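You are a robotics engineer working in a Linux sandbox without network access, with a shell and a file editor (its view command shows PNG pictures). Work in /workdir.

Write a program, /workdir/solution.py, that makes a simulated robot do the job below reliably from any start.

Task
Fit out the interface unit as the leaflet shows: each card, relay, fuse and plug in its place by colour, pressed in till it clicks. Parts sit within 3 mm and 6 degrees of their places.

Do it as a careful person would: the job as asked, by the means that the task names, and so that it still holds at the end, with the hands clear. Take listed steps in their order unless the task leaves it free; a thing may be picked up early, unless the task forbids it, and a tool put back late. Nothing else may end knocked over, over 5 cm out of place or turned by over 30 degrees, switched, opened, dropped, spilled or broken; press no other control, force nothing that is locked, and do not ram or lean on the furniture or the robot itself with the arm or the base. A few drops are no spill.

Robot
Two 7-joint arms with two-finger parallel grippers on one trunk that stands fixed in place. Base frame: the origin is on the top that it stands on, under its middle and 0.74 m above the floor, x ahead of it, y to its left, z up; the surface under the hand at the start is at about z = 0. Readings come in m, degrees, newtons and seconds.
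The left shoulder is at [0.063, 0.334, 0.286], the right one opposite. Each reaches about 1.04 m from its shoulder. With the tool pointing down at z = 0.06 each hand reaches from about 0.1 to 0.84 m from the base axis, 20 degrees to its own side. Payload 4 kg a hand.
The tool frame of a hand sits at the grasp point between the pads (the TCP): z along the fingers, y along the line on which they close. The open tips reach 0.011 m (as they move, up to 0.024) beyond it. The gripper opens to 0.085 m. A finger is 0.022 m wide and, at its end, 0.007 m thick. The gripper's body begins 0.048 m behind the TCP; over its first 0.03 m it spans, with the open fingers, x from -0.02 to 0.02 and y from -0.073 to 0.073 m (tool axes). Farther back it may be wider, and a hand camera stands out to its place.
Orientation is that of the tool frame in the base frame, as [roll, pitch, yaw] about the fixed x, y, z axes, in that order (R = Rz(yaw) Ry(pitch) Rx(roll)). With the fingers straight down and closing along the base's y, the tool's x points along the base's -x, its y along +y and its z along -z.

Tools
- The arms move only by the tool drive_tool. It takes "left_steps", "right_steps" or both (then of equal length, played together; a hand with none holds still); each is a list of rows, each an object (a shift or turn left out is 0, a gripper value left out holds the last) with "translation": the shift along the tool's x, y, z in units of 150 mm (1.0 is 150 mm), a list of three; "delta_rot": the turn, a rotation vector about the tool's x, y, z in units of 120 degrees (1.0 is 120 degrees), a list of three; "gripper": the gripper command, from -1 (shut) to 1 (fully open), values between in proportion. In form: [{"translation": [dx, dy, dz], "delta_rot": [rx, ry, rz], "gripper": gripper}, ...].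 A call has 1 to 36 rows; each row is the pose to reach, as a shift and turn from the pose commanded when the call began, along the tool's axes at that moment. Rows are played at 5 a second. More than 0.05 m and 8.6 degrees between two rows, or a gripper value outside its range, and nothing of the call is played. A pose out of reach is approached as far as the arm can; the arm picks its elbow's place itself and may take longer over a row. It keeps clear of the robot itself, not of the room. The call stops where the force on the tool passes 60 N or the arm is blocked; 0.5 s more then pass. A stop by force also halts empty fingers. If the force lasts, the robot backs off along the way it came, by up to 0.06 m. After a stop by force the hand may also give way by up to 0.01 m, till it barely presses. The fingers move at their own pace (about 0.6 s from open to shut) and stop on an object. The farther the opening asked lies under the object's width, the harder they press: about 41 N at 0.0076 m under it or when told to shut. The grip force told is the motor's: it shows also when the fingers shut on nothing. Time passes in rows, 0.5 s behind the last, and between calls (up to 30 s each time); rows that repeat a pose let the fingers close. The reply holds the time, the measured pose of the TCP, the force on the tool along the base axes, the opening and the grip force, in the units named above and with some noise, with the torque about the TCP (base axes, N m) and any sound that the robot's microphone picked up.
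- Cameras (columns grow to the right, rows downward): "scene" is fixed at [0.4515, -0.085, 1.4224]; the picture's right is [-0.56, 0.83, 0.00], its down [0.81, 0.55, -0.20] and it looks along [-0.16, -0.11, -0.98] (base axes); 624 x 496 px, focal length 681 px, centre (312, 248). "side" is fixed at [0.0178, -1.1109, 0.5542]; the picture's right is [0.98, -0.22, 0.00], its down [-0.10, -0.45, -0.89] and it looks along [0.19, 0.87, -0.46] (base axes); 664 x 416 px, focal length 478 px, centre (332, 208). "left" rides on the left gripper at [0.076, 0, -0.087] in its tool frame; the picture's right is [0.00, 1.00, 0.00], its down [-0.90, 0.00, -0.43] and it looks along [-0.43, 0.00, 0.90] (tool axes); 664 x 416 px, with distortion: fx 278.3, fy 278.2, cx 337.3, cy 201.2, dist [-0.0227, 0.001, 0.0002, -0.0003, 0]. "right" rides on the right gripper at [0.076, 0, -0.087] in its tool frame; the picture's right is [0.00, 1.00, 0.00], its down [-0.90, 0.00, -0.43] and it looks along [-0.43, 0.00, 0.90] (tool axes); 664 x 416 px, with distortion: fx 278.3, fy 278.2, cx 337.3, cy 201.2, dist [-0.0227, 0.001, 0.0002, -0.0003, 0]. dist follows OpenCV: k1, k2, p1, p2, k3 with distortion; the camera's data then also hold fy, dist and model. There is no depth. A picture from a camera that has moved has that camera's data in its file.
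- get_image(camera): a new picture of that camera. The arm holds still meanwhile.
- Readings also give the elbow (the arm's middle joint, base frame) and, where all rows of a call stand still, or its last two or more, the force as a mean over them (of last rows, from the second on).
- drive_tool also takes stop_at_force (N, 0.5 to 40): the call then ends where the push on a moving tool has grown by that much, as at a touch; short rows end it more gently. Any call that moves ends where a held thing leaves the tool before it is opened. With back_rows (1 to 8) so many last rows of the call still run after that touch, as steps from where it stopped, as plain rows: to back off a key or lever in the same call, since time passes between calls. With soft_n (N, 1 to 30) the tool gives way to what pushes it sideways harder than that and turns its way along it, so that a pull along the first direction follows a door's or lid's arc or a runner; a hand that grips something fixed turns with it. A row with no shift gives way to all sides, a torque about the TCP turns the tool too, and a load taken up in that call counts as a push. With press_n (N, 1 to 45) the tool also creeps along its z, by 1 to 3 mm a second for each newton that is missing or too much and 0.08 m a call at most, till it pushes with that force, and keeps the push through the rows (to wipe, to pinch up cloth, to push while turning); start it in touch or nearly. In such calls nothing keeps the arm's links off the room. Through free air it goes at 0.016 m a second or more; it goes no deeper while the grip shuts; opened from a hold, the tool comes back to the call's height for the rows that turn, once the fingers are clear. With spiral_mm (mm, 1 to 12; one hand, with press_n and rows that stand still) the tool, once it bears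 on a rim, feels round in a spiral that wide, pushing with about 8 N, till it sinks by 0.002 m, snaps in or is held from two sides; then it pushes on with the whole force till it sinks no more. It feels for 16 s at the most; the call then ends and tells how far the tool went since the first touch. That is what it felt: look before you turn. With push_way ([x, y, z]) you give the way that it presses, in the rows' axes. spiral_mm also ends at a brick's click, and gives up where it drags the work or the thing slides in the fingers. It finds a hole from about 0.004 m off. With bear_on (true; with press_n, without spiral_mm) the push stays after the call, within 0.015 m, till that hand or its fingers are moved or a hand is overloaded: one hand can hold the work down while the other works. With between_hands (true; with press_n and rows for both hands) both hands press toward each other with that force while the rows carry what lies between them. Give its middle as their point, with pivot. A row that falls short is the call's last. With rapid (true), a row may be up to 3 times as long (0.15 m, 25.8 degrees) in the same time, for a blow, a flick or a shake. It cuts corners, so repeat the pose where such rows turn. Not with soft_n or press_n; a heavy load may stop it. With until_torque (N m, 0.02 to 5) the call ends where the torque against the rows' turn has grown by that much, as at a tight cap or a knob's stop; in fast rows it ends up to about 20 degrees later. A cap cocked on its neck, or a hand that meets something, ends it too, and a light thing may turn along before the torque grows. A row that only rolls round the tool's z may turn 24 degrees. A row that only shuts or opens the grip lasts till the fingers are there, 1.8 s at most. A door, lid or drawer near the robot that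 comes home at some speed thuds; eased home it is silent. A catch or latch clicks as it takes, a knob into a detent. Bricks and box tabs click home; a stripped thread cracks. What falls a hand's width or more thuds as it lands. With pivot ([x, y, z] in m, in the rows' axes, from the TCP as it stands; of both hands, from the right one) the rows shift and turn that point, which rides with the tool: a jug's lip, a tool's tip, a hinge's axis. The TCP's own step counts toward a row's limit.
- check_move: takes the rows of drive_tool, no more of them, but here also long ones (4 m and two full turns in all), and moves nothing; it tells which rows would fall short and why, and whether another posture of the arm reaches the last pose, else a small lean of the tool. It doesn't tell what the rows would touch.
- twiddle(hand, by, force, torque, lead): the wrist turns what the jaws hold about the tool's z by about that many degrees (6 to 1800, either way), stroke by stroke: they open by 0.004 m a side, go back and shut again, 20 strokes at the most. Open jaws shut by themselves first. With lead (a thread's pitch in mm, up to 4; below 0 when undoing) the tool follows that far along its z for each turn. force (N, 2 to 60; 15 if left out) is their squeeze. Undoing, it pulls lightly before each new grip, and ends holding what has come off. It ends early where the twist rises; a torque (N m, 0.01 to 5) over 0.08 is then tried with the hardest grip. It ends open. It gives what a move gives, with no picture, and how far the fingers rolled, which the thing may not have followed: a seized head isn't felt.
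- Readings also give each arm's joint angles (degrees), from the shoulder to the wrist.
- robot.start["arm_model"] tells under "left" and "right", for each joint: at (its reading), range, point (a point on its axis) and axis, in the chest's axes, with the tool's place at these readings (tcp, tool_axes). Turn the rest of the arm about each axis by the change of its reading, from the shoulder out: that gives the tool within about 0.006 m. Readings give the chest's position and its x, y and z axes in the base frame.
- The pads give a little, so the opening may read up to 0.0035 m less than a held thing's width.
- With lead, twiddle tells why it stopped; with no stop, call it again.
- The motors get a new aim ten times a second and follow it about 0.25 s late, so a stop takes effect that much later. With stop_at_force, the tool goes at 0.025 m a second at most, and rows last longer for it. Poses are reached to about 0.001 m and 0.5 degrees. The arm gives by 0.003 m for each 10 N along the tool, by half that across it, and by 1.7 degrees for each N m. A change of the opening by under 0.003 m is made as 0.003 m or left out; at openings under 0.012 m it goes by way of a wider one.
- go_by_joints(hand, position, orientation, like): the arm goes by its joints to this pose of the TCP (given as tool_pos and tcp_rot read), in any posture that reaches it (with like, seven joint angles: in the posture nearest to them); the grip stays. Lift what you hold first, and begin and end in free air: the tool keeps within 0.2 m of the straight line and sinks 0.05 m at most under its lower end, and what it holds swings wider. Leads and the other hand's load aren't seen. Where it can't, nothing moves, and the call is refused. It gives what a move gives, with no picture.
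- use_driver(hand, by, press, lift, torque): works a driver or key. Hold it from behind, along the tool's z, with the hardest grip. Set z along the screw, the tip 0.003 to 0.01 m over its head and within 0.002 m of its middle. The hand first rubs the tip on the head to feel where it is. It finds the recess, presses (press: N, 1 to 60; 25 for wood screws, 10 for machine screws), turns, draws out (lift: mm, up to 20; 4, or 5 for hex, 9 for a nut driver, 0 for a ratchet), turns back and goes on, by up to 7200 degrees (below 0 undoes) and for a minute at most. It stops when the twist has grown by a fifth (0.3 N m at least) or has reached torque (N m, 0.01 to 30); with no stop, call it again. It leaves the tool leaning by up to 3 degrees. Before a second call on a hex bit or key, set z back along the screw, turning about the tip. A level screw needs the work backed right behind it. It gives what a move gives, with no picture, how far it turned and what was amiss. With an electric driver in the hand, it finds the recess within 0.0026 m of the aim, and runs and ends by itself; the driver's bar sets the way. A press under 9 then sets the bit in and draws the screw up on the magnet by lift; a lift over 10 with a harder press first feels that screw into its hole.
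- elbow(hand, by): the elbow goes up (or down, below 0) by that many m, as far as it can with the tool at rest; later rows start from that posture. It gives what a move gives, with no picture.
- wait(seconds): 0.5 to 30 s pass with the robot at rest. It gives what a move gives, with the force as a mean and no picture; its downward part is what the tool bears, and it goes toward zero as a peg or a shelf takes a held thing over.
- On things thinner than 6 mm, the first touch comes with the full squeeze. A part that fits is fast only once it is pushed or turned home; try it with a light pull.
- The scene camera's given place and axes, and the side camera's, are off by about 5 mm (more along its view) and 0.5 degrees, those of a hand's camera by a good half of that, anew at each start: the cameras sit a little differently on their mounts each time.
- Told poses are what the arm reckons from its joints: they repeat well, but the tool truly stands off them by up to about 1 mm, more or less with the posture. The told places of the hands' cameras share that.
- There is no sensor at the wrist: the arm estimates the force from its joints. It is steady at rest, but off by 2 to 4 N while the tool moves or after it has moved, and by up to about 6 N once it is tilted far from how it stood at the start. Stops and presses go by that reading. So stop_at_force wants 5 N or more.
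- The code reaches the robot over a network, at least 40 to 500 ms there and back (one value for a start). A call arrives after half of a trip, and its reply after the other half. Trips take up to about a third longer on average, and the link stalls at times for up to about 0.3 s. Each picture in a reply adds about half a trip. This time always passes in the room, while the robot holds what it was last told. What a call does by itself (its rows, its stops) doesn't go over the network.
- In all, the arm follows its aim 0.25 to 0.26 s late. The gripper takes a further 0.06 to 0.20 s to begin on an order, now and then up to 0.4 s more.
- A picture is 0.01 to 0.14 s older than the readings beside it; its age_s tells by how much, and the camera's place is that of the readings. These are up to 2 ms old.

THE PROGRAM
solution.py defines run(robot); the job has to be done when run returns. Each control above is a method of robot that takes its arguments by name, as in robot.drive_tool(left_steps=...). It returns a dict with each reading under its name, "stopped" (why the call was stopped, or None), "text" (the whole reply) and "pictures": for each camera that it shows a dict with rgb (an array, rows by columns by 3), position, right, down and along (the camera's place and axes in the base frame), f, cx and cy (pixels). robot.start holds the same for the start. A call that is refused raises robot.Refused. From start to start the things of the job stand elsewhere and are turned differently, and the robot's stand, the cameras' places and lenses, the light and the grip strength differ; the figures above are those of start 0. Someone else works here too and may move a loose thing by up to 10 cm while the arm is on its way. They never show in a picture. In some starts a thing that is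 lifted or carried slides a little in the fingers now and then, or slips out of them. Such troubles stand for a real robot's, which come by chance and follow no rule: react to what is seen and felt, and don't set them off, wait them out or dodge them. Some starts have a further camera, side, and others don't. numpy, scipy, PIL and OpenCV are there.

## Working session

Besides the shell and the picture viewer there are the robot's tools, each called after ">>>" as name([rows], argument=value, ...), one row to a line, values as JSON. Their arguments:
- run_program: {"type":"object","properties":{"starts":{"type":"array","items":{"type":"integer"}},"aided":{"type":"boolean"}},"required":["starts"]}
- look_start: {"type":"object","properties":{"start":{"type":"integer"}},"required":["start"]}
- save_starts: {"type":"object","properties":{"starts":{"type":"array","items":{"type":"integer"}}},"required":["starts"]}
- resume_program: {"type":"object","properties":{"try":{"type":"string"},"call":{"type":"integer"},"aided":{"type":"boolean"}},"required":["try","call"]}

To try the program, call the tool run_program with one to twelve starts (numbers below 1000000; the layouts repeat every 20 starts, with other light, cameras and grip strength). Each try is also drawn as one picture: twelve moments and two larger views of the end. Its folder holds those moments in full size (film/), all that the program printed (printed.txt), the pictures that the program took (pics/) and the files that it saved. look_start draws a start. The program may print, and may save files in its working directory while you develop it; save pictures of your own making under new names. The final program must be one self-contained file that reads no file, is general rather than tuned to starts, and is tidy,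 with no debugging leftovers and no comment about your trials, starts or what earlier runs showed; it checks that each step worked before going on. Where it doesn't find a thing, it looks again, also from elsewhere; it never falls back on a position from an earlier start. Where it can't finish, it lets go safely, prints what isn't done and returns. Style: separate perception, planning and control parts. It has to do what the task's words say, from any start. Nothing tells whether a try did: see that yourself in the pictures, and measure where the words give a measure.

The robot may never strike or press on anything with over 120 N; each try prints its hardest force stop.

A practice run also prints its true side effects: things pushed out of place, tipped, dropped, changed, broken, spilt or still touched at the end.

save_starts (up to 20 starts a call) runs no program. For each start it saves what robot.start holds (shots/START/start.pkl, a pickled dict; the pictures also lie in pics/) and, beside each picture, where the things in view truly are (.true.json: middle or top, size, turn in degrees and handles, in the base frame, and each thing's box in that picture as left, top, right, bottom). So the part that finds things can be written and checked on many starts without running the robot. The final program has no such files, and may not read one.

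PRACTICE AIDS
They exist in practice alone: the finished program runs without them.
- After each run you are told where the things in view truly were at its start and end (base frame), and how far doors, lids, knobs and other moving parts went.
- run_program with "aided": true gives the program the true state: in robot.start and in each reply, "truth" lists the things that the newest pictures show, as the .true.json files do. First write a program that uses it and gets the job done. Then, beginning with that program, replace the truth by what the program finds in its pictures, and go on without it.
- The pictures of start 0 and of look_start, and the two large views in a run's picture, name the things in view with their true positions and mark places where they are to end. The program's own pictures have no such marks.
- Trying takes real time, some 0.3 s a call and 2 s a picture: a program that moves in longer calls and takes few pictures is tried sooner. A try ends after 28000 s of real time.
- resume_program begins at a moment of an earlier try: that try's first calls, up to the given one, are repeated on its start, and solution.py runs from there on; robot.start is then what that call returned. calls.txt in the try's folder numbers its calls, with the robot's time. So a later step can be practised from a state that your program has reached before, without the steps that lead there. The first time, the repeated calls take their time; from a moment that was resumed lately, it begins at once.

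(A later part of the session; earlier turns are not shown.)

```bash
cd /workdir && cat dev/src/50_job.py && cat dev/src/42_survey.py
```

```text
# ======================================================================================================================
# The job
# ======================================================================================================================

ROUNDS = 5     # over all sockets
ATTEMPTS = 8   # at one step, each with a fresh look at the bench
LAYINGS = 4    # how often in a row a part may be laid down to be taken in another way


class Job:
    def __init__(self, robot):
        self.crew = Crew(robot)
        self.bench = self.crew.bench
        self.surveyor = Surveyor(self.crew)
        self.colours = []                       # for each socket, from the leaflet
        self.tried = [[] for _ in SOCKETS]      # for each socket, the transfers begun so far
        self.unsettled = set()                  # the sockets whose part has yet to be felt to sit fully home

    def do(self):
        self.surveyor.find_unit()
        for arm in (self.crew.right, self.crew.left):
            self.surveyor.calibrate(arm)
        if not self.persist(self.read_leaflet):
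            return
        for _ in range(ROUNDS):
            before = dict(self.bench.fitted)
            self.go_round()
            if self.bench.fitted == before:   # else the work on a later part may have nudged an earlier one
                self.surveyor.check_unit()
            if self.bench.fitted == before:
                break

    def go_round(self):
        """Sees to each socket in turn, and goes back to those that are filled if a part is heard to come loose."""
        for number in range(len(SOCKETS)):
            self.persist(self.complete, number)
            if self.crew.heard_pop():
                for other in sorted(self.bench.fitted):
                    self.persist(self.complete, other)

    def persist(self, step, *arguments):
        """Tries a step till it works, starting anew with empty hands after each setback. Tells whether it worked."""
        setbacks = Counter()
        while setbacks.total() < ATTEMPTS and max(setbacks.values(), default=0) < ATTEMPTS / 2:
            try:
                self.crew.unload()
                if not self.surveyor.up_to_date:
                    self.surveyor.survey()
                step(*arguments)
                return True
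            except Setback as setback:
                print(f"Setback: {setback}.")
                setbacks[str(setback)] += 1
                self.surveyor.distrust()
        return False

    def read_leaflet(self):
        self.colours = self.surveyor.read_leaflet()

    def complete(self, number):
        """Fills a socket if it is empty, and presses its part down. A part that is not felt at home is struck off."""
        if number not in self.bench.fitted:
            self.fill(number)
        self.unsettled.add(number)
        if not self.crew.press_down(self.bench.fitted[number]):
            raise Setback(f"the top of the {self.bench.fitted.pop(number)} is not at the height of its place")
        self.unsettled.remove(number)

    def fill(self, number):
        """Brings a part of the right kind and colour into a socket, by way of the bench if it has to be turned."""
        (kind, seat), colour = SOCKETS[number], self.colours[number]
        for _ in range(LAYINGS + 1):
            parts = [part for part in self.bench.parts if part.kind is kind and part.colour == colour]
            strays = [part for part in parts if part.stray]
            transfer = choose_transfer(strays or parts, self.bench.unit @ seat, self.crew, self.tried[number])
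            if transfer is None:
                raise Setback(f"no {colour} {kind.name} can be {'reached' if parts else 'found'}")
            self.tried[number].append(transfer)
            self.crew.take(transfer)
            if not transfer.staged:
                self.bench.fitted[number] = self.crew.insert(transfer)
                return
            self.crew.lay_down(transfer)
        raise Setback(f"the {colour} {kind.name} cannot be turned to suit its socket")

    def leave(self):
        """Puts down whatever is still held, and folds the arms away."""
        for step in (self.crew.unload, *(partial(self.crew.park, arm) for arm in self.crew.arms)):
            try:
                step()
            except (Setback, Hazard) as trouble:
                print(f"While leaving, {trouble}.")

    def report(self):
        if not self.colours:
            return "Not done: no part is fitted."
        faults = dict.fromkeys(self.unsettled, "may not sit fully home")
        faults.update(dict.fromkeys(self.bench.empty_sockets(), "is not fitted"))
        left = [f"the {self.colours[i]} {SOCKETS[i][0].name} for place {i + 1} {faults[i]}" for i in sorted(faults)]
        return f"Not done: {'; '.join(left)}." if left else "Done: every part has clicked in and shows in its place."


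def run(robot):
    job = Job(robot)
    try:
        job.do()
    except (Setback, Hazard) as trouble:
        print(f"Giving up: {trouble}.")
    finally:
        job.leave()
        print(job.report())
# ======================================================================================================================
# Control: looking around
# ======================================================================================================================

# Stretches of the bench that one picture covers, in the unit's frame: middle, width, depth and the camera's distance.
OVERVIEWS = [((330, -20, 0), 400, 480, 440), ((130, -190, 0), 400, 200, 420), ((30, 60, 0), 500, 260, 440),
             ((-270, -40, 80), 360, 400, 380)]


class Surveyor:
    """Takes the hand cameras to where perception needs pictures from, and keeps the knowledge of the bench fresh."""

    def __init__(self, crew):
        self.crew, self.bench, self.look = crew, crew.bench, crew.look
        self.slots = SLOTS       # those of the rack that are thought to hold a card
        self.up_to_date = False

    def find_unit(self):
        views = []
        for y in (0, 150, -150, 0, 300, -300):
            views.append(self.look(patch((310, y, 0), 300, 760), 440, [self.crew.right], earlier=views))
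            balance_camera(views[-1])
            fit = locate_unit(views[-1])
            if fit.support > 0.5:
                self.bench.unit = flat_pose(*fit.pose[:2, 3], heading(fit.pose))
                self.bench.unexplored = ROOM_FOR_ANYTHING.at(self.bench.unit)
                return
        raise Setback("the unit does not show")

    def calibrate(self, arm):
        """Learns how the arm's camera sits and where the unit is for this arm, from several pictures of the unit."""
        views, points = [], apply(self.bench.unit, patch((20, 0, 35), 260, 140))
        while arm.unit is None:
            if len(views) == 8:
                raise Setback(f"the {arm.side} camera cannot be calibrated")
            views.append(self.look(points, 255, [arm], earlier=views, aslant=len(views) > 3))
            if arm is self.crew.left and len(views) == 1:
                balance_camera(views[0])
            if len(views) >= 3:
                arm.unit = calibrate(views, self.bench.unit)
        self.bench.unit = arm.unit

    def read_leaflet(self):
        """The colour of the part for each socket."""
        views, plan = [], self.bench.leaflet @ PLAN
        for _ in range(4):
            views.append(self.look(apply(plan, patch((0, 0, 4), 110, 60)), 210, earlier=views, line=-plan[:3, 2]))
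            colours = read_leaflet(views[-1], fit_upright(views[-1:], LEAFLET, self.bench.leaflet, 3, 0.5).pose)
            if colours:
                return colours
        raise Setback("the leaflet cannot be read")

    def distrust(self):
        """Notes that things may no longer be where they were seen."""
        if self.up_to_date:
            self.slots, self.up_to_date = self.bench.filled_slots(), False

    def survey(self):
        """Finds everything that can be moved, and looks again from elsewhere while something is missing."""
        bench, views = self.bench, []
        for arm in self.crew.arms:
            self.crew.park(arm)
        for aslant in (False, True, True):
            bench.parts, bench.unexplored = [], ROOM_FOR_ANYTHING.at(bench.unit)
            for i, (middle, width, depth, distance) in enumerate(OVERVIEWS):
                views.append(self.look(apply(bench.unit, patch(middle, width, depth)), distance - 60 * aslant,
                                       earlier=views[i::len(OVERVIEWS)] if aslant else views, aslant=aslant))
            found = self.find_fixtures(views)
            if found:
                self.find_parts(views)
                if not bench.missing():
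                    break
        if not found:
            raise Setback("the leaflet, the holder or the rack does not show")
        bench.unexplored, self.up_to_date = Solids(), True

    def find_fixtures(self, views):
        """Locates the leaflet, the rack and the holder. Tells whether all three showed."""
        bench = self.bench
        range_of_rack = (bench.unit @ shift(-250, -20), (250, 350), 90) if bench.rack is None else (bench.rack, 130, 45)
        bench.leaflet = bench.holder = bench.rack = None
        bench.leaflet = locate(views, LEAFLET, bench.unit @ shift(100, 160), (150, 400), 45, 25, bench.things())
        level, paint = (106, COLOURS[CARD]) if self.slots else (40, "rose")
        bench.rack = locate(views, rack_with_cards(self.slots), *range_of_rack, level, bench.things(), paint)
        if bench.leaflet is None or bench.rack is None:
            return False
        cards = joined(CARD.solids.at(bench.rack @ slot) for slot in SLOTS if bench.lacks(CARD))
        bench.holder = locate(views, HOLDER, bench.unit @ shift(250, -20), (250, 350), 90, HOLDER_TOP,
                              bench.things() + cards, "rose")
        bench.unexplored = ROOM_FOR_SMALL_PARTS + cards
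        return bench.holder is not None

    def find_parts(self, overviews):
        """Looks into the rack and the holder, then for what is missing on the bench, in the sockets and on things."""
        bench = self.bench
        if bench.lacks(CARD):
            view = self.look(apply(bench.rack, patch((0, 0, 108), 190, 130)), 240, earlier=overviews[len(OVERVIEWS):])
            bench.rack, cards = cards_in_rack([view], bench.rack, self.slots, replace(bench, rack=None).things())
            bench.parts += cards
        close = [self.look(apply(bench.holder, patch((0, 0, 40), 170, 100)), 220, earlier=overviews[len(OVERVIEWS):])]
        bench.holder, parts = parts_in_holder(close, bench.holder, replace(bench, holder=None).things())
        bench.parts += parts
        self.search_spots(bench.spots(3, 12), bench.things().grown(4), overviews, close)
        for kind in filter(bench.lacks, COLOURS):
            self.search_sockets(kind)
        self.search_spots(bench.ledges(3, 12), bench.things(), overviews, close)

    def search_spots(self, spots, blockers, overviews, close):
        """Inspects those of the spots that show the colour of a missing part."""
        bench, unexplored = self.bench, self.bench.unexplored
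        for kind, colour in sorted(bench.missing(), key=lambda need: -need[0].height):
            cue, room = kind.cue(colour), box(2.5 * kind.height, 2.5 * kind.height, (0, 1.2 * kind.height))
            for place in spot_paint(overviews + close, cue, spots, blockers, bench.lookalikes(cue)):
                is_new = all(np.linalg.norm(part.centre - place) > 22 for part in bench.parts)
                if is_new and (kind, colour) in bench.missing():
                    bench.unexplored = unexplored + room.at(shift(*place[:2]))
                    with suppress(NoView):
                        bench.parts += self.inspect(kind, colour, place, close)
        bench.unexplored = unexplored

    def search_sockets(self, kind):
        """Looks whether a missing part of that kind has dropped into one of the empty sockets."""
        bench, views = self.bench, []
        seats = [bench.unit @ SOCKETS[number][1] for number in bench.empty_sockets() if SOCKETS[number][0] is kind]
        points = np.concatenate([patch(seat[:3, 3] + kind.height * UP, kind.height / 2) for seat in seats])
        for aslant in (False, True):
            views.append(self.look(points, 215, earlier=views, aslant=aslant))
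        for part in parts_in_sockets(views, kind, seats, bench.in_unit()):
            if (kind, part.colour) in bench.missing():
                bench.parts.append(part)

    def inspect(self, kind, colour, place, close):
        """The part at a place, if any, as seen from two sides or more. Adds its pictures to the close views."""
        points, distance = patch(place, kind.height + 20), 158 + 1.35 * kind.height
        blockers, lookalikes = self.bench.things() + BENCH_TOP, self.bench.lookalikes(kind.cue(colour))
        views = [view for view in close if np.linalg.norm(view.eye - place) < distance + 70
                 and view.sees(points, blockers).all()][-1:] or [self.look(points, distance)]
        for strictness in (1.0, 0.9, 0.7):
            views.append(self.look(points, distance, earlier=views, aslant=True))
            close += [view for view in views if view not in close]
            fits = identify_loose(views, kind, colour, place, blockers)
            if is_clear_cut(kind, fits, 0.5 * strictness, 0.87):
                return [Part(kind, colour, fits[0].pose, loose=True)]
            if len(views) > 2:
                fits = identify_stray(views, kind, colour, place, blockers, lookalikes)
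                if not fits or fits[0].merit < 0.15:
                    break
                if is_clear_cut(kind, fits, 0.55 * strictness, 0.9 / strictness ** 0.5):
                    return [Part(kind, colour, fits[0].pose, loose=True, stray=True)]
        return []

    def check_unit(self):
        """Looks the unit over, and strikes off each fitted part that none of the pictures shows in its seat."""
        bench, views, doubtful = self.bench, [], dict(self.bench.fitted)
        while doubtful and len(views) < 6:
            first = next(iter(doubtful.values()))
            views.append(self.look(patch(first.centre + 15 * UP, 60), 200 + first.kind.height / 2, earlier=views))
            doubtful = {number: part for number, part in doubtful.items()
                        if not is_in_place(views[-1], part, bench.in_unit(without=part))}
        for number in doubtful:
            del bench.fitted[number]
            self.distrust()
```

```bash
cd /workdir && cat dev/src/40_arm.py && cat dev/src/41_crew.py && cat dev/inject.py && cat dev/dbg.py && cat dev/build.py
```

```text
# ======================================================================================================================
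# Control: one arm
# ======================================================================================================================

TOUCH = 9.0         # N, at which a descent stops
LIGHT_PUSH = 18.0   # N, which a part bears on the rim of its socket without turning in the fingers
TOP_PUSH = 26.0     # N, which rights a part that has clicked in aslant
PUSH = 36.0
FIRM_PUSH = 45.0
MOST_TWIST = 5.0    # by which a load that is pushed into its socket may turn the tool
MOST_OVERRUN = 6.0  # by which the tool may sink below where it would be with its load at home
SEAT_TOLERANCE = 4.0


class Setback(Exception):
    """A step did not work out; the bench has to be looked at again before the next attempt."""


class NoView(Setback):
    """A place cannot be looked at."""


class Hazard(Exception):
    """It is not safe to go on."""


@dataclass
class Load:
    part: Part          # with the pose from which it was taken
    grip: np.ndarray    # the tool's pose in the part's frame, as last seen
    width: float


def row_of(step):
    return {"translation": (step[:3] / 150).tolist(), "delta_rot": (step[3:] / 120).tolist()}


def heard(reply):
    return reply.get("heard") or ""


class Arm:
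    """One arm with its hand and camera, driven in this program's units."""

    def __init__(self, robot, side):
        self.robot, self.side = robot, side
        start = robot.start
        chest = pose_of(np.array(start["chest axes"], float).T, 1000 * np.array(start["chest position"]))
        self.kinematics = Kinematics(start["arm_model"][side], chest)
        self.camera = Camera.of(start["pictures"][side])
        self.load = None     # what the fingers hold
        self.unit = None     # the unit's pose as this arm and its camera make it out
        self.bumps = 0       # how often it has run into something unforeseen
        self.popped = False  # a part has been heard to come out of its latch
        self.read(start)

    def read(self, reply):
        """Takes in the readings of a reply. If the load has gone, the hand lifts off whatever is below it."""
        rotation = Rotation.from_euler("xyz", reply[f"{self.side}_tcp_rot"], degrees=True).as_matrix()
        self.pose = pose_of(rotation, 1000 * np.array(reply[f"{self.side}_tool_pos"]))
        self.posture = np.array(reply[f"{self.side}_joint angles"], float)
        self.opening = 1000 * reply[f"{self.side}_grip_width"]
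        self.popped |= "pop" in heard(reply)
        if self.load and self.opening < self.load.width - 4:
            part, self.load = self.load.part, None
            self.rise(50)
            raise Setback(f"the {part} has slipped out of the fingers")
        return reply

    @property
    def level(self):
        return self.pose[2, 3]

    @property
    def parking(self):
        return parked_like(self.posture)

    @property
    def is_parked(self):
        return difference(self.pose, self.kinematics.tool(PARKED))[0] < 25

    def stands_as_in(self, posture):
        """Whether the tool and the links are where the posture puts them; joints that are in line may differ."""
        tools, links = self.kinematics.forward([self.posture, posture])
        return max(difference(*tools)) < 4 and np.abs(links[0] - links[1])[:, :3, 3].max() < 30

    def drive(self, rows, **options):
        try:
            return self.read(self.robot.drive_tool(**{f"{self.side}_steps": rows}, **options))
        except self.robot.Refused as refusal:
            raise Setback(f"a move of the {self.side} arm was refused: {refusal}") from refusal

    def picture(self):
        picture = self.robot.get_image(camera=self.side)["pictures"][self.side]
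        return View(self.camera, picture["rgb"], camera_pose(picture), self.pose, self.opening)

    def swing(self, posture):
        """Moves the joints evenly to a posture. Tells whether the arm kept to the postures that were meant."""
        legs = int(np.abs(posture - self.posture)[:6].max() / 50) + 1
        for step in np.linspace(self.posture, posture, legs + 1)[1:]:
            pose = self.kinematics.tool(step)
            angles = Rotation.from_matrix(pose[:3, :3]).as_euler("xyz", degrees=True)
            try:
                self.check_way(self.read(self.robot.go_by_joints(hand=self.side, position=(pose[:3, 3] / 1000).tolist(),
                                                                 orientation=angles.tolist(), like=step.tolist())))
            except self.robot.Refused:
                self.trace(step)
            if np.abs(self.posture - step).max() > 25:
                return False
        return True

    def trace(self, posture):
        """Leads the tool along the curve that it would take if the joints moved evenly to the posture."""
        count = int(np.abs(posture - self.posture) @ (2, 2, 2, 2, 1, 1, 1) / 5) + 2
        curve = self.kinematics.forward(np.linspace(self.posture, posture, count))[0]
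        for first in range(0, count - 1, 36):
            steps = inverse(curve[first]) @ curve[first + 1:first + 37]
            self.check_way(self.drive([row_of(twist_of(step)) for step in steps]))

    def check_way(self, reply):
        if reply["stopped"]:
            self.bumps += "held thing" not in reply["stopped"]
            raise (Setback if self.bumps < 3 else Hazard)(f"the {self.side} arm was stopped on its way")

    def move(self, pose, stride=20.0, **options):
        """Moves the tool along a straight line. Tells whether it arrived."""
        step = twist_of(inverse(self.pose) @ pose)
        count = min(int(max(np.linalg.norm(step[:3]) / stride, np.linalg.norm(step[3:]) / 4)) + 1, 36)
        reply = self.drive([row_of(step * (i + 1) / count) for i in range(count)], **options)
        distance, angle = difference(self.pose, pose)
        return not reply["stopped"] and distance < 2.5 and angle < 1.5

    def descend(self, pose):
        """Moves gently, up to a touch that is felt twice. Tells whether it arrived."""
        return any(self.move(pose, 5, stop_at_force=TOUCH) for _ in range(2))

    def rise(self, height):
        """Moves straight up, in two goes where a push has left the commanded pose lower than the tool."""
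        goal = raised(self.pose, height)
        if not self.move(goal, 12):
            self.move(goal, 12)

    def press(self, force, **options):
        """Pushes straight down with that force. Tells whether something clicked."""
        reply = self.drive([{}] * 10, press_n=force, push_way=(-self.pose[2, :3]).tolist(), **options)
        return "snap" in heard(reply)

    def push_in(self, goal):
        """Lowers the load into a socket and presses it home, where the tool is at the goal. Tells whether it clicked.

        On the rim of the socket it feels around for the opening. A load that catches well above it, twists the hand
        aside or gives way in the fingers is not forced but drawn back the way it went in.
        """
        part, start = self.load.part, self.level
        rim = goal[2, 3] + part.kind.foot
        self.move(raised(goal, part.kind.entry + 18))
        if self.descend(raised(goal, part.kind.entry + 3)):
            self.descend(raised(goal, part.kind.foot + 2))
        if self.press(LIGHT_PUSH):
            return True
        for force, reach in ((PUSH, 0), (PUSH, 3), (PUSH, 0), (PUSH, 3), (PUSH, 0), (PUSH, 5), (FIRM_PUSH, 0)):
            if self.level < goal[2, 3] - MOST_OVERRUN or (reach and difference(self.pose, goal)[1] > MOST_TWIST):
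                break
            if reach and self.level < rim + 16 and self.press(force, spiral_mm=reach):
                return True
            if not reach and self.level < rim - 3 and self.press(force):
                return True
        overrun = goal[2, 3] - self.level
        self.move(raised(goal, 4 - overrun), 5, stop_at_force=LIGHT_PUSH)
        self.rise(start - self.level)
        if overrun > MOST_OVERRUN:
            raise Setback(f"the {part} has given way in the fingers")
        return False

    def open_to(self, opening):
        if abs(opening - self.opening) > 1.5:
            self.drive([{"gripper": float(np.clip(2 * opening / FULL_OPENING - 1, -1, 1))}])

    def hand(self):
        """The hand and what it holds, in the tool's frame."""
        held = self.load.part.kind.solids.at(inverse(self.load.grip)) if self.load else Solids()
        return hand_bulk(self.opening) + held


# ======================================================================================================================
# Control: moving about and handling parts
# ======================================================================================================================


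class Crew:
    """Both arms, of which one works while the other is parked, and what they know about the bench."""

    def __init__(self, robot):
        self.arms = self.left, self.right = Arm(robot, "left"), Arm(robot, "right")
        self.bench = Bench()

    def other(self, arm):
        return self.right if arm is self.left else self.left

    def heard_pop(self):
        """Whether a part has been heard to come out of its latch since this was last asked."""
        popped = self.left.popped or self.right.popped
        self.left.popped = self.right.popped = False
        return popped

    def workspace(self, arm, without=None):
        """The obstacles for an arm once the other one is parked."""
        other = self.other(arm)
        return self.bench.obstacles(without) + other.kinematics.bulk(other.parking, FULL_OPENING)

    def go(self, arm, posture):
        """Takes an arm to a posture by a clear route. Tells whether there was one."""
        other = self.other(arm)
        obstacles = self.bench.obstacles() + other.kinematics.bulk(other.posture, other.opening)
        for _ in range(3):
            route = plan_route(arm.kinematics, arm.posture, posture, arm.hand(), obstacles)
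            if route is None:
                return False
            if all(arm.swing(step) for step in route) or arm.stands_as_in(posture):
                return True
        return False

    def park(self, arm):
        return arm.is_parked or self.go(arm, arm.parking)

    def travel(self, arm, posture, tool):
        self.park(self.other(arm))
        return self.go(arm, arm.kinematics.reaching(posture, tool))

    def look(self, points, distance, arms=None, **wishes):
        """Takes a picture of the points from about that distance."""
        options = [(cost + arm.is_parked, arm, posture, tool) for arm in arms or self.arms for cost, posture, tool
                   in plan_views(arm, points, distance, self.workspace(arm), self.bench.things(), **wishes)]
        for _, arm, posture, tool in sorted(options, key=lambda option: option[0]):
            if self.travel(arm, posture, tool):
                arm.open_to(FULL_OPENING)
                return arm.picture()
        raise NoView("no camera can get to look at a place")

    def take(self, transfer):
        """Looks at the part once more from above its place, grips it and lifts it."""
        part, arm, grip, lift = transfer.part, transfer.arm, transfer.grip, transfer.part.kind.lift
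        arm.open_to(grip.width + GRIP_PLAY)
        if not self.travel(arm, transfer.above_source, raised(part.pose @ grip.pose, lift)):
            raise Setback(f"there is no clear route to the {part}")
        fit = refit_part(arm.picture(), part, self.bench.things(part))
        if fit.support < 0.3 or fit.support + fit.agreement < 0.75:
            raise Setback(f"the {part} is not where it was")
        part.pose = fit.pose
        goal = part.pose @ grip.pose
        ready = shift(*35 * way_out(part.pose, grip.axis)) @ goal
        arm.move(ready)
        if not arm.descend(goal):
            arm.move(ready)
            arm.rise(lift - 35)
            raise Setback(f"the fingers met something on their way down to the {part}")
        arm.open_to(0)
        if abs(arm.opening - grip.width) > 3.5:
            arm.open_to(grip.width + GRIP_PLAY)
            arm.move(ready)
            arm.rise(lift - 35)
            raise Setback(f"the fingers did not close properly on the {part}")
        self.bench.parts.remove(part)
        offset = twist_of(inverse(goal) @ arm.pose) * (1, 0, 1, 0, 1, 0)   # what the closing fingers do not even out
        arm.load = Load(part, grip.pose @ twist(offset), grip.width)
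        arm.rise(lift)

    def carry(self, transfer):
        """Carries the load to above its target."""
        arm, part = transfer.arm, transfer.arm.load.part
        if not self.travel(arm, transfer.above_target, raised(transfer.target @ arm.load.grip, part.kind.lift)):
            raise Setback(f"there is no clear route for the {part}")

    def measure_grip(self, arm):
        """Sees how the load sits in the fingers now. Returns the picture."""
        view = arm.picture()
        fit = fit_held(view, arm.load.part, arm.load.grip)
        if fit.support < 0.15 or fit.agreement < 0.25:
            raise Setback(f"the {arm.load.part} does not show in the fingers as it should")
        arm.load.grip = inverse(fit.pose) @ view.tool
        return view

    def release(self, arm, **state):
        """Lets go of the load and lifts the hand off it. Returns the part, with what is new in its state."""
        part, width, arm.load = arm.load.part, arm.load.width, None
        arm.open_to(width + GRIP_PLAY - 2)
        arm.rise(min(part.kind.lift, 70))
        return replace(part, **state)

    def lay_down(self, transfer):
        arm = transfer.arm
        self.carry(transfer)
        goal = transfer.target @ arm.load.grip
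        arm.move(raised(goal, 30))
        arm.descend(raised(goal, -0.5))
        self.bench.parts.append(self.release(arm, pose=transfer.target, loose=True, stray=False))

    def insert(self, transfer):
        """Pushes the load into its socket till it clicks, and lets go. Returns the fitted part."""
        arm, part = transfer.arm, transfer.arm.load.part
        self.carry(transfer)
        place = inverse(self.bench.unit) @ transfer.target
        for aside in (0, 1.5, -1.5):
            view = self.measure_grip(arm)
            if arm.push_in(self.sight_unit(arm, view, place) @ place @ shift(aside) @ arm.load.grip):
                return self.release(arm, pose=transfer.target, loose=False, stray=False)
        raise Setback(f"the {part} does not click into its socket")

    def sight_unit(self, arm, view, place):
        """The unit's pose as the arm makes it out in its present posture, to be exact around a place on it."""
        blockers = joined(part.bulk for part in self.bench.fitted.values())
        blockers += arm.load.part.kind.solids.at(view.tool @ inverse(arm.load.grip)).grown(2)
        fit = fit_edges([view], UNIT, arm.unit, arm.unit @ place, (0.4, 0.4, 0.2, 0, 0, 0.1), blockers=blockers,
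                        reaches=(3, 2, 1.5))
        return fit.pose if fit.support > 0.35 else arm.unit

    def press_down(self, part):
        """Presses on the top of a fitted part with the shut fingers. Tells whether it is then felt to sit home."""
        for arm, posture, tool in plan_presses(part, self):
            arm.open_to(0)
            if self.travel(arm, posture, raised(tool, PRESS_LIFT)):
                arm.move(raised(tool, 15))
                arm.descend(raised(tool, 3))
                arm.press(TOP_PUSH)
                if arm.level - tool[2, 3] > 0.7 * SEAT_TOLERANCE:
                    arm.press(FIRM_PUSH)
                excess = arm.level - tool[2, 3]
                arm.rise(PRESS_LIFT - excess)
                return abs(excess) < SEAT_TOLERANCE
        raise Setback(f"the top of the {part} cannot be reached")

    def unload(self):
        """Returns whatever is held to where it was taken from, or else sets it down on what is below it."""
        for arm in self.arms:
            if arm.load:
                part, goal = arm.load.part, arm.load.part.pose @ arm.load.grip
                postures, costs = arm.kinematics.best_postures(goal[None], part.kind.lift, self.workspace(arm))
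                if not (np.isfinite(costs[0]) and self.travel(arm, postures[0], raised(goal, part.kind.lift))):
                    goal = raised(arm.pose, -arm.level)
                if not arm.descend(goal) and not part.loose:
                    arm.press(12, spiral_mm=3)
                self.bench.parts.append(self.release(arm))




# ---- drop parts on their way, at random (development only)
_go = Crew.go
_DROPS = {'n': 0, 'rng': None, 'done': set()}
def _go_dropping(self, arm, posture):
    D = _DROPS
    if D['rng'] is None: D['rng'] = np.random.default_rng(int(arm.camera.focal[0] * 1e4))
    rng = D['rng']; number = len(self.bench.fitted)
    if arm.load and number not in D['done'] and D['n'] < 4 and rng.random() < (0.12 if arm.load.part.kind is CARD else 0.4):
        D['n'] += 1; D['done'].add(number)
        route = [arm.posture] + plan_route(arm.kinematics, arm.posture, posture, arm.hand(), self.workspace(arm))
        lens = np.cumsum([0] + [np.abs(a - b).max() for a, b in zip(route, route[1:])]); u = max(rng.uniform(-0.25, 1), 0.001) * lens[-1]
        for q, l in zip(route[1:], lens[1:]):
            if l < u: arm.swing(q)
        arm.swing(np.array([np.interp(u, lens, np.array(route)[:, j]) for j in range(7)]))
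        log('INJECT', arm.load.part, apply(arm.pose @ inverse(arm.load.grip), arm.load.part.kind.middle))
        arm.open_to(arm.opening + 8); arm.open_to(0)
    return _go(self, arm, posture)
Crew.go = _go_dropping
# ---- debugging wrapper (development only)
import time as _t, pickle as _pk, traceback as _tb
np.set_printoptions(suppress=True, linewidth=200, precision=1)
_LOG = open('log.txt', 'w'); _ST = {'clock': 0, 'truth': [], 'n': 0, 'pic': 0}; _KEEP = []
def log(*a):
    print('%6.1f #%d' % (_ST['clock'], _ST['n']), *a, file=_LOG, flush=True)
_print = print
def print(*a, **k):
    _print(*a, **k)
    if 'file' not in k: log('>>>', *a)
def _wrap(owner, name, after):
    old = owner[name] if isinstance(owner, dict) else getattr(owner, name)
    def new(*a, **k):
        r = old(*a, **k)
        try: after(r, *a, **k)
        except Exception: log('DBGERR', _tb.format_exc())
        return r
    if isinstance(owner, dict): owner[name] = new
    else: setattr(owner, name, new)
def _f(f): return 'sup %.2f agr %.2f seen %.2f' % (f.support, f.agreement, f.seen)
def _keep(tag, view, **k):
    views = view if isinstance(view, list) else [view]
    _KEEP.append(dict(tag=tag, n=_ST['n'], views=[dict(cam=dict(v.camera.__dict__), image=v.image, told=v.told_pose, tool=v.tool, opening=v.opening) for v in views], **k))
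def _terr(name, centre):
    c = [np.array(t['centre']) * 1000 - centre for t in _ST['truth'] if t['name'].split()[0] == name.split()[0] and t['name'].split()[-1] == name.split()[-1]]
    return min(c, key=np.linalg.norm) if c else None
G = globals()
_wrap(G, 'locate_unit', lambda r, v: log('unit', _f(r), r.pose[:3, 3], '%.1f' % heading(r.pose)))
_wrap(G, 'refit_unit', lambda r, v, p: log(' refit_unit', _f(r)))
_wrap(G, 'correct_mount', lambda r, v, f: log('calibrate', r[0][:2, 3], '%.2f misfit %.2f' % (heading(r[0]), r[1]), twist_of(v[0].camera.correction), v[0].camera.gains * 100))
_wrap(G, 'locate', lambda r, v, *a, **k: log('locate', None if r is None else (r[:2, 3], round(heading(r), 1))))
_wrap(G, 'read_leaflet', lambda r, *a: log('leaflet', r and ' '.join(c[:3] for c in r)))
_wrap(G, 'parts_in_holder', lambda r, *a: log('holder', round(heading(r[0])), [str(p) for p in r[1]]))
_wrap(G, 'cards_in_rack', lambda r, *a: log('rack', round(heading(r[0])), [(p.colour, round(heading(p.pose))) for p in r[1]]))
def _il(r, v, kind, col, place, b):
    log('identify', col, kind.name, len(v), place[:2], ['%.2f/%.2f' % (f.support, f.agreement) for f in r[:3]], r and _terr(col + ' ' + kind.name, apply(r[0].pose, kind.middle)))
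    _keep('identify', v, kind=kind.name, colour=col, place=place, pose=r[0].pose if r else None)
_wrap(G, 'identify_loose', _il)
def _is(r, v, kind, col, place, b, l):
    log('stray', col, kind.name, len(v), place, ['%.2f/%.2f' % (f.support, f.agreement) for f in r[:3]], r and (_terr(col + ' ' + kind.name, apply(r[0].pose, kind.middle)), round(angles_to(r[0].pose[:3, 2], UP))))
    _keep('stray', v, kind=kind.name, colour=col, place=place, pose=r[0].pose if r else None, blockers=b.__dict__, lookalikes=l.__dict__)
_wrap(G, 'identify_stray', _is)
_wrap(G, 'spot_paint', lambda r, v, f, *a: log('spots', f, len(v), *[p.astype(int) for p in r]))
def _state(b): return dict(unit=b.unit, holder=b.holder, rack=b.rack, leaflet=b.leaflet, parts=[(p.kind.name, p.colour, p.pose, p.loose, p.stray) for p in b.parts], fitted={n: (p.kind.name, p.colour, p.pose) for n, p in b.fitted.items()})
def _sv(r, s):
    log('SURVEYED missing', [(k.name, c) for k, c in s.bench.missing()])
    _KEEP.append(dict(tag='bench', n=_ST['n'], views=[], truth=_ST['truth'], **_state(s.bench)))
_wrap(Surveyor, 'survey', _sv)
def _rp(r, v, part, b):
    log('refit', part, _f(r), 'moved', twist_of(inverse(part.pose) @ r.pose), 'truth', _terr(str(part), apply(r.pose, part.kind.middle)))
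    _keep('refit', v, kind=part.kind.name, colour=part.colour, pose=r.pose, before=part.pose, truth=_ST['truth'], loose=part.loose)
_wrap(G, 'refit_part', _rp)
def _fh(r, v, part, grip):
    pads = v.tool @ shift(z=finger_tip(v.opening) - 10)
    log('held', part, _f(r), 'moved', twist_of(inverse(pads) @ r.pose @ grip @ inverse(v.tool) @ pads), 'truth', _terr(str(part), apply(r.pose, part.kind.middle)))
    e = _terr(str(part), apply(v.tool @ inverse(grip), part.kind.middle))
    if e is not None: log('   SLIDE true', v.tool[:3, :3].T @ e, 'fit', v.tool[:3, :3].T @ (apply(r.pose, part.kind.middle) - apply(v.tool @ inverse(grip), part.kind.middle)), 'g', -10 * v.tool[2, :3])
    _keep('held', v, kind=part.kind.name, colour=part.colour, pose=r.pose, grip=grip, source=part.pose, truth=_ST['truth'])
_wrap(G, 'fit_held', _fh)
_wrap(Crew, 'sight_unit', lambda r, s, arm, v, place: log(' sight', (inverse(arm.unit @ place) @ r @ place)[:3, 3]))
def _ch(p, parts, seat, crew, failed):
    _KEEP.append(dict(tag='bench', n=_ST['n'], views=[], truth=_ST['truth'], postures=[a.posture for a in crew.arms], seat=seat, **_state(crew.bench)))
    if p is None: return
    part = p.part
    log('== socket', len(crew.bench.fitted), part, 'STRAY' if part.stray else 'loose' if part.loose else '', p.arm.side, 'STAGED' if p.staged else '', 'cost %.1f grip %.1f w %d tilt %d/%d cam%+.1f' % (p.cost, p.grip.cost, p.grip.width, tilts(part.pose @ p.grip.pose), tilts(p.target @ p.grip.pose), (p.target @ p.grip.pose)[2, 0]), p.target[:2, 3], 'cpu %.0f' % _t.process_time())
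_wrap(G, 'choose_transfer', _ch)
def _ip(r, v, part, b):
    fit = fit_upright([v], part.kind, part.pose, 1.5, 2, 1, 1, paint=part.colour, blockers=b)
    log('inplace', r, part, _f(fit), '%.1f %.1f' % difference(fit.pose, part.pose))
_wrap(G, 'is_in_place', _ip)
def _mv(r, s, pose, *a, **k):
    if not r: log('  move short', pose[:3, 3] - s.pose[:3, 3], 'ang %.1f' % difference(pose, s.pose)[1])
_wrap(Arm, 'move', _mv)
_wrap(Crew, 'go', lambda r, s, arm, p: r or log('  NO ROUTE', arm.side, arm.posture, p))
_run = run
def run(robot):
    def hook(name):
        old = getattr(robot, name)
        def new(**k):
            _ST['n'] += 1
            side = 'left' if 'left_steps' in k or k.get('hand') == 'left' else 'right'
            before = _ST.get(side)
            try: r = old(**k)
            except robot.Refused as e: log('  REFUSED', side, str(e)[:40]); _ST['n'] -= 1; raise
            _ST['clock'] = r.get('clock', _ST['clock'])
            if r.get('truth'): _ST['truth'] = r['truth']
            if side + '_tool_pos' in r: _ST[side] = np.array(r[side + '_tool_pos']) * 1000
            for sd in ('left', 'right'):
                if sd + '_joint angles' in r: _ST[sd + 'q'] = np.array(r[sd + '_joint angles'])
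            if 'press_n' in k: log('  press', k['press_n'], k.get('spiral_mm', ''), _ST[side] - before, 'z %.1f' % _ST[side][2], 'F', r[side + '_wrist_force'], 'w %.1f' % (1000 * r[side + '_grip_width']), r.get('heard'), (r['stopped'] or '')[30:110])
            elif r.get('stopped') or r.get('heard'): log('  ', name, 'heard', r.get('heard'), (r['stopped'] or '')[:140])
            return r
        setattr(robot, name, new)
    for n in ('drive_tool', 'go_by_joints', 'get_image'): hook(n)
    try: _run(robot)
    except Exception: log(_tb.format_exc()); _print(_tb.format_exc()[-400:])
    finally:
        log('END cpu %.0f rss %d' % (_t.process_time(), __import__('resource').getrusage(0).ru_maxrss / 1024)); _pk.dump(_KEEP, open('keep.pkl', 'wb'))
_wrap(G, 'plan_presses', lambda r, part, crew: log('  top', part, len(r), r and (r[0][0].side, r[0][2][:3, 3], round(heading(r[0][2])))))
import sys,glob
src=''.join(open(f).read() for f in sorted(glob.glob('/workdir/dev/src/*.py'))).rstrip('\n')+'\n'
open('/workdir/dev/sol.py','w').write(src)
if len(sys.argv)>1:
    for f in sys.argv[1:]:
        if f!='final': src+='\n\n'+open(f).read()
    open('/workdir/solution.py','w').write(src)
print(len(src.splitlines()),'lines')
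```

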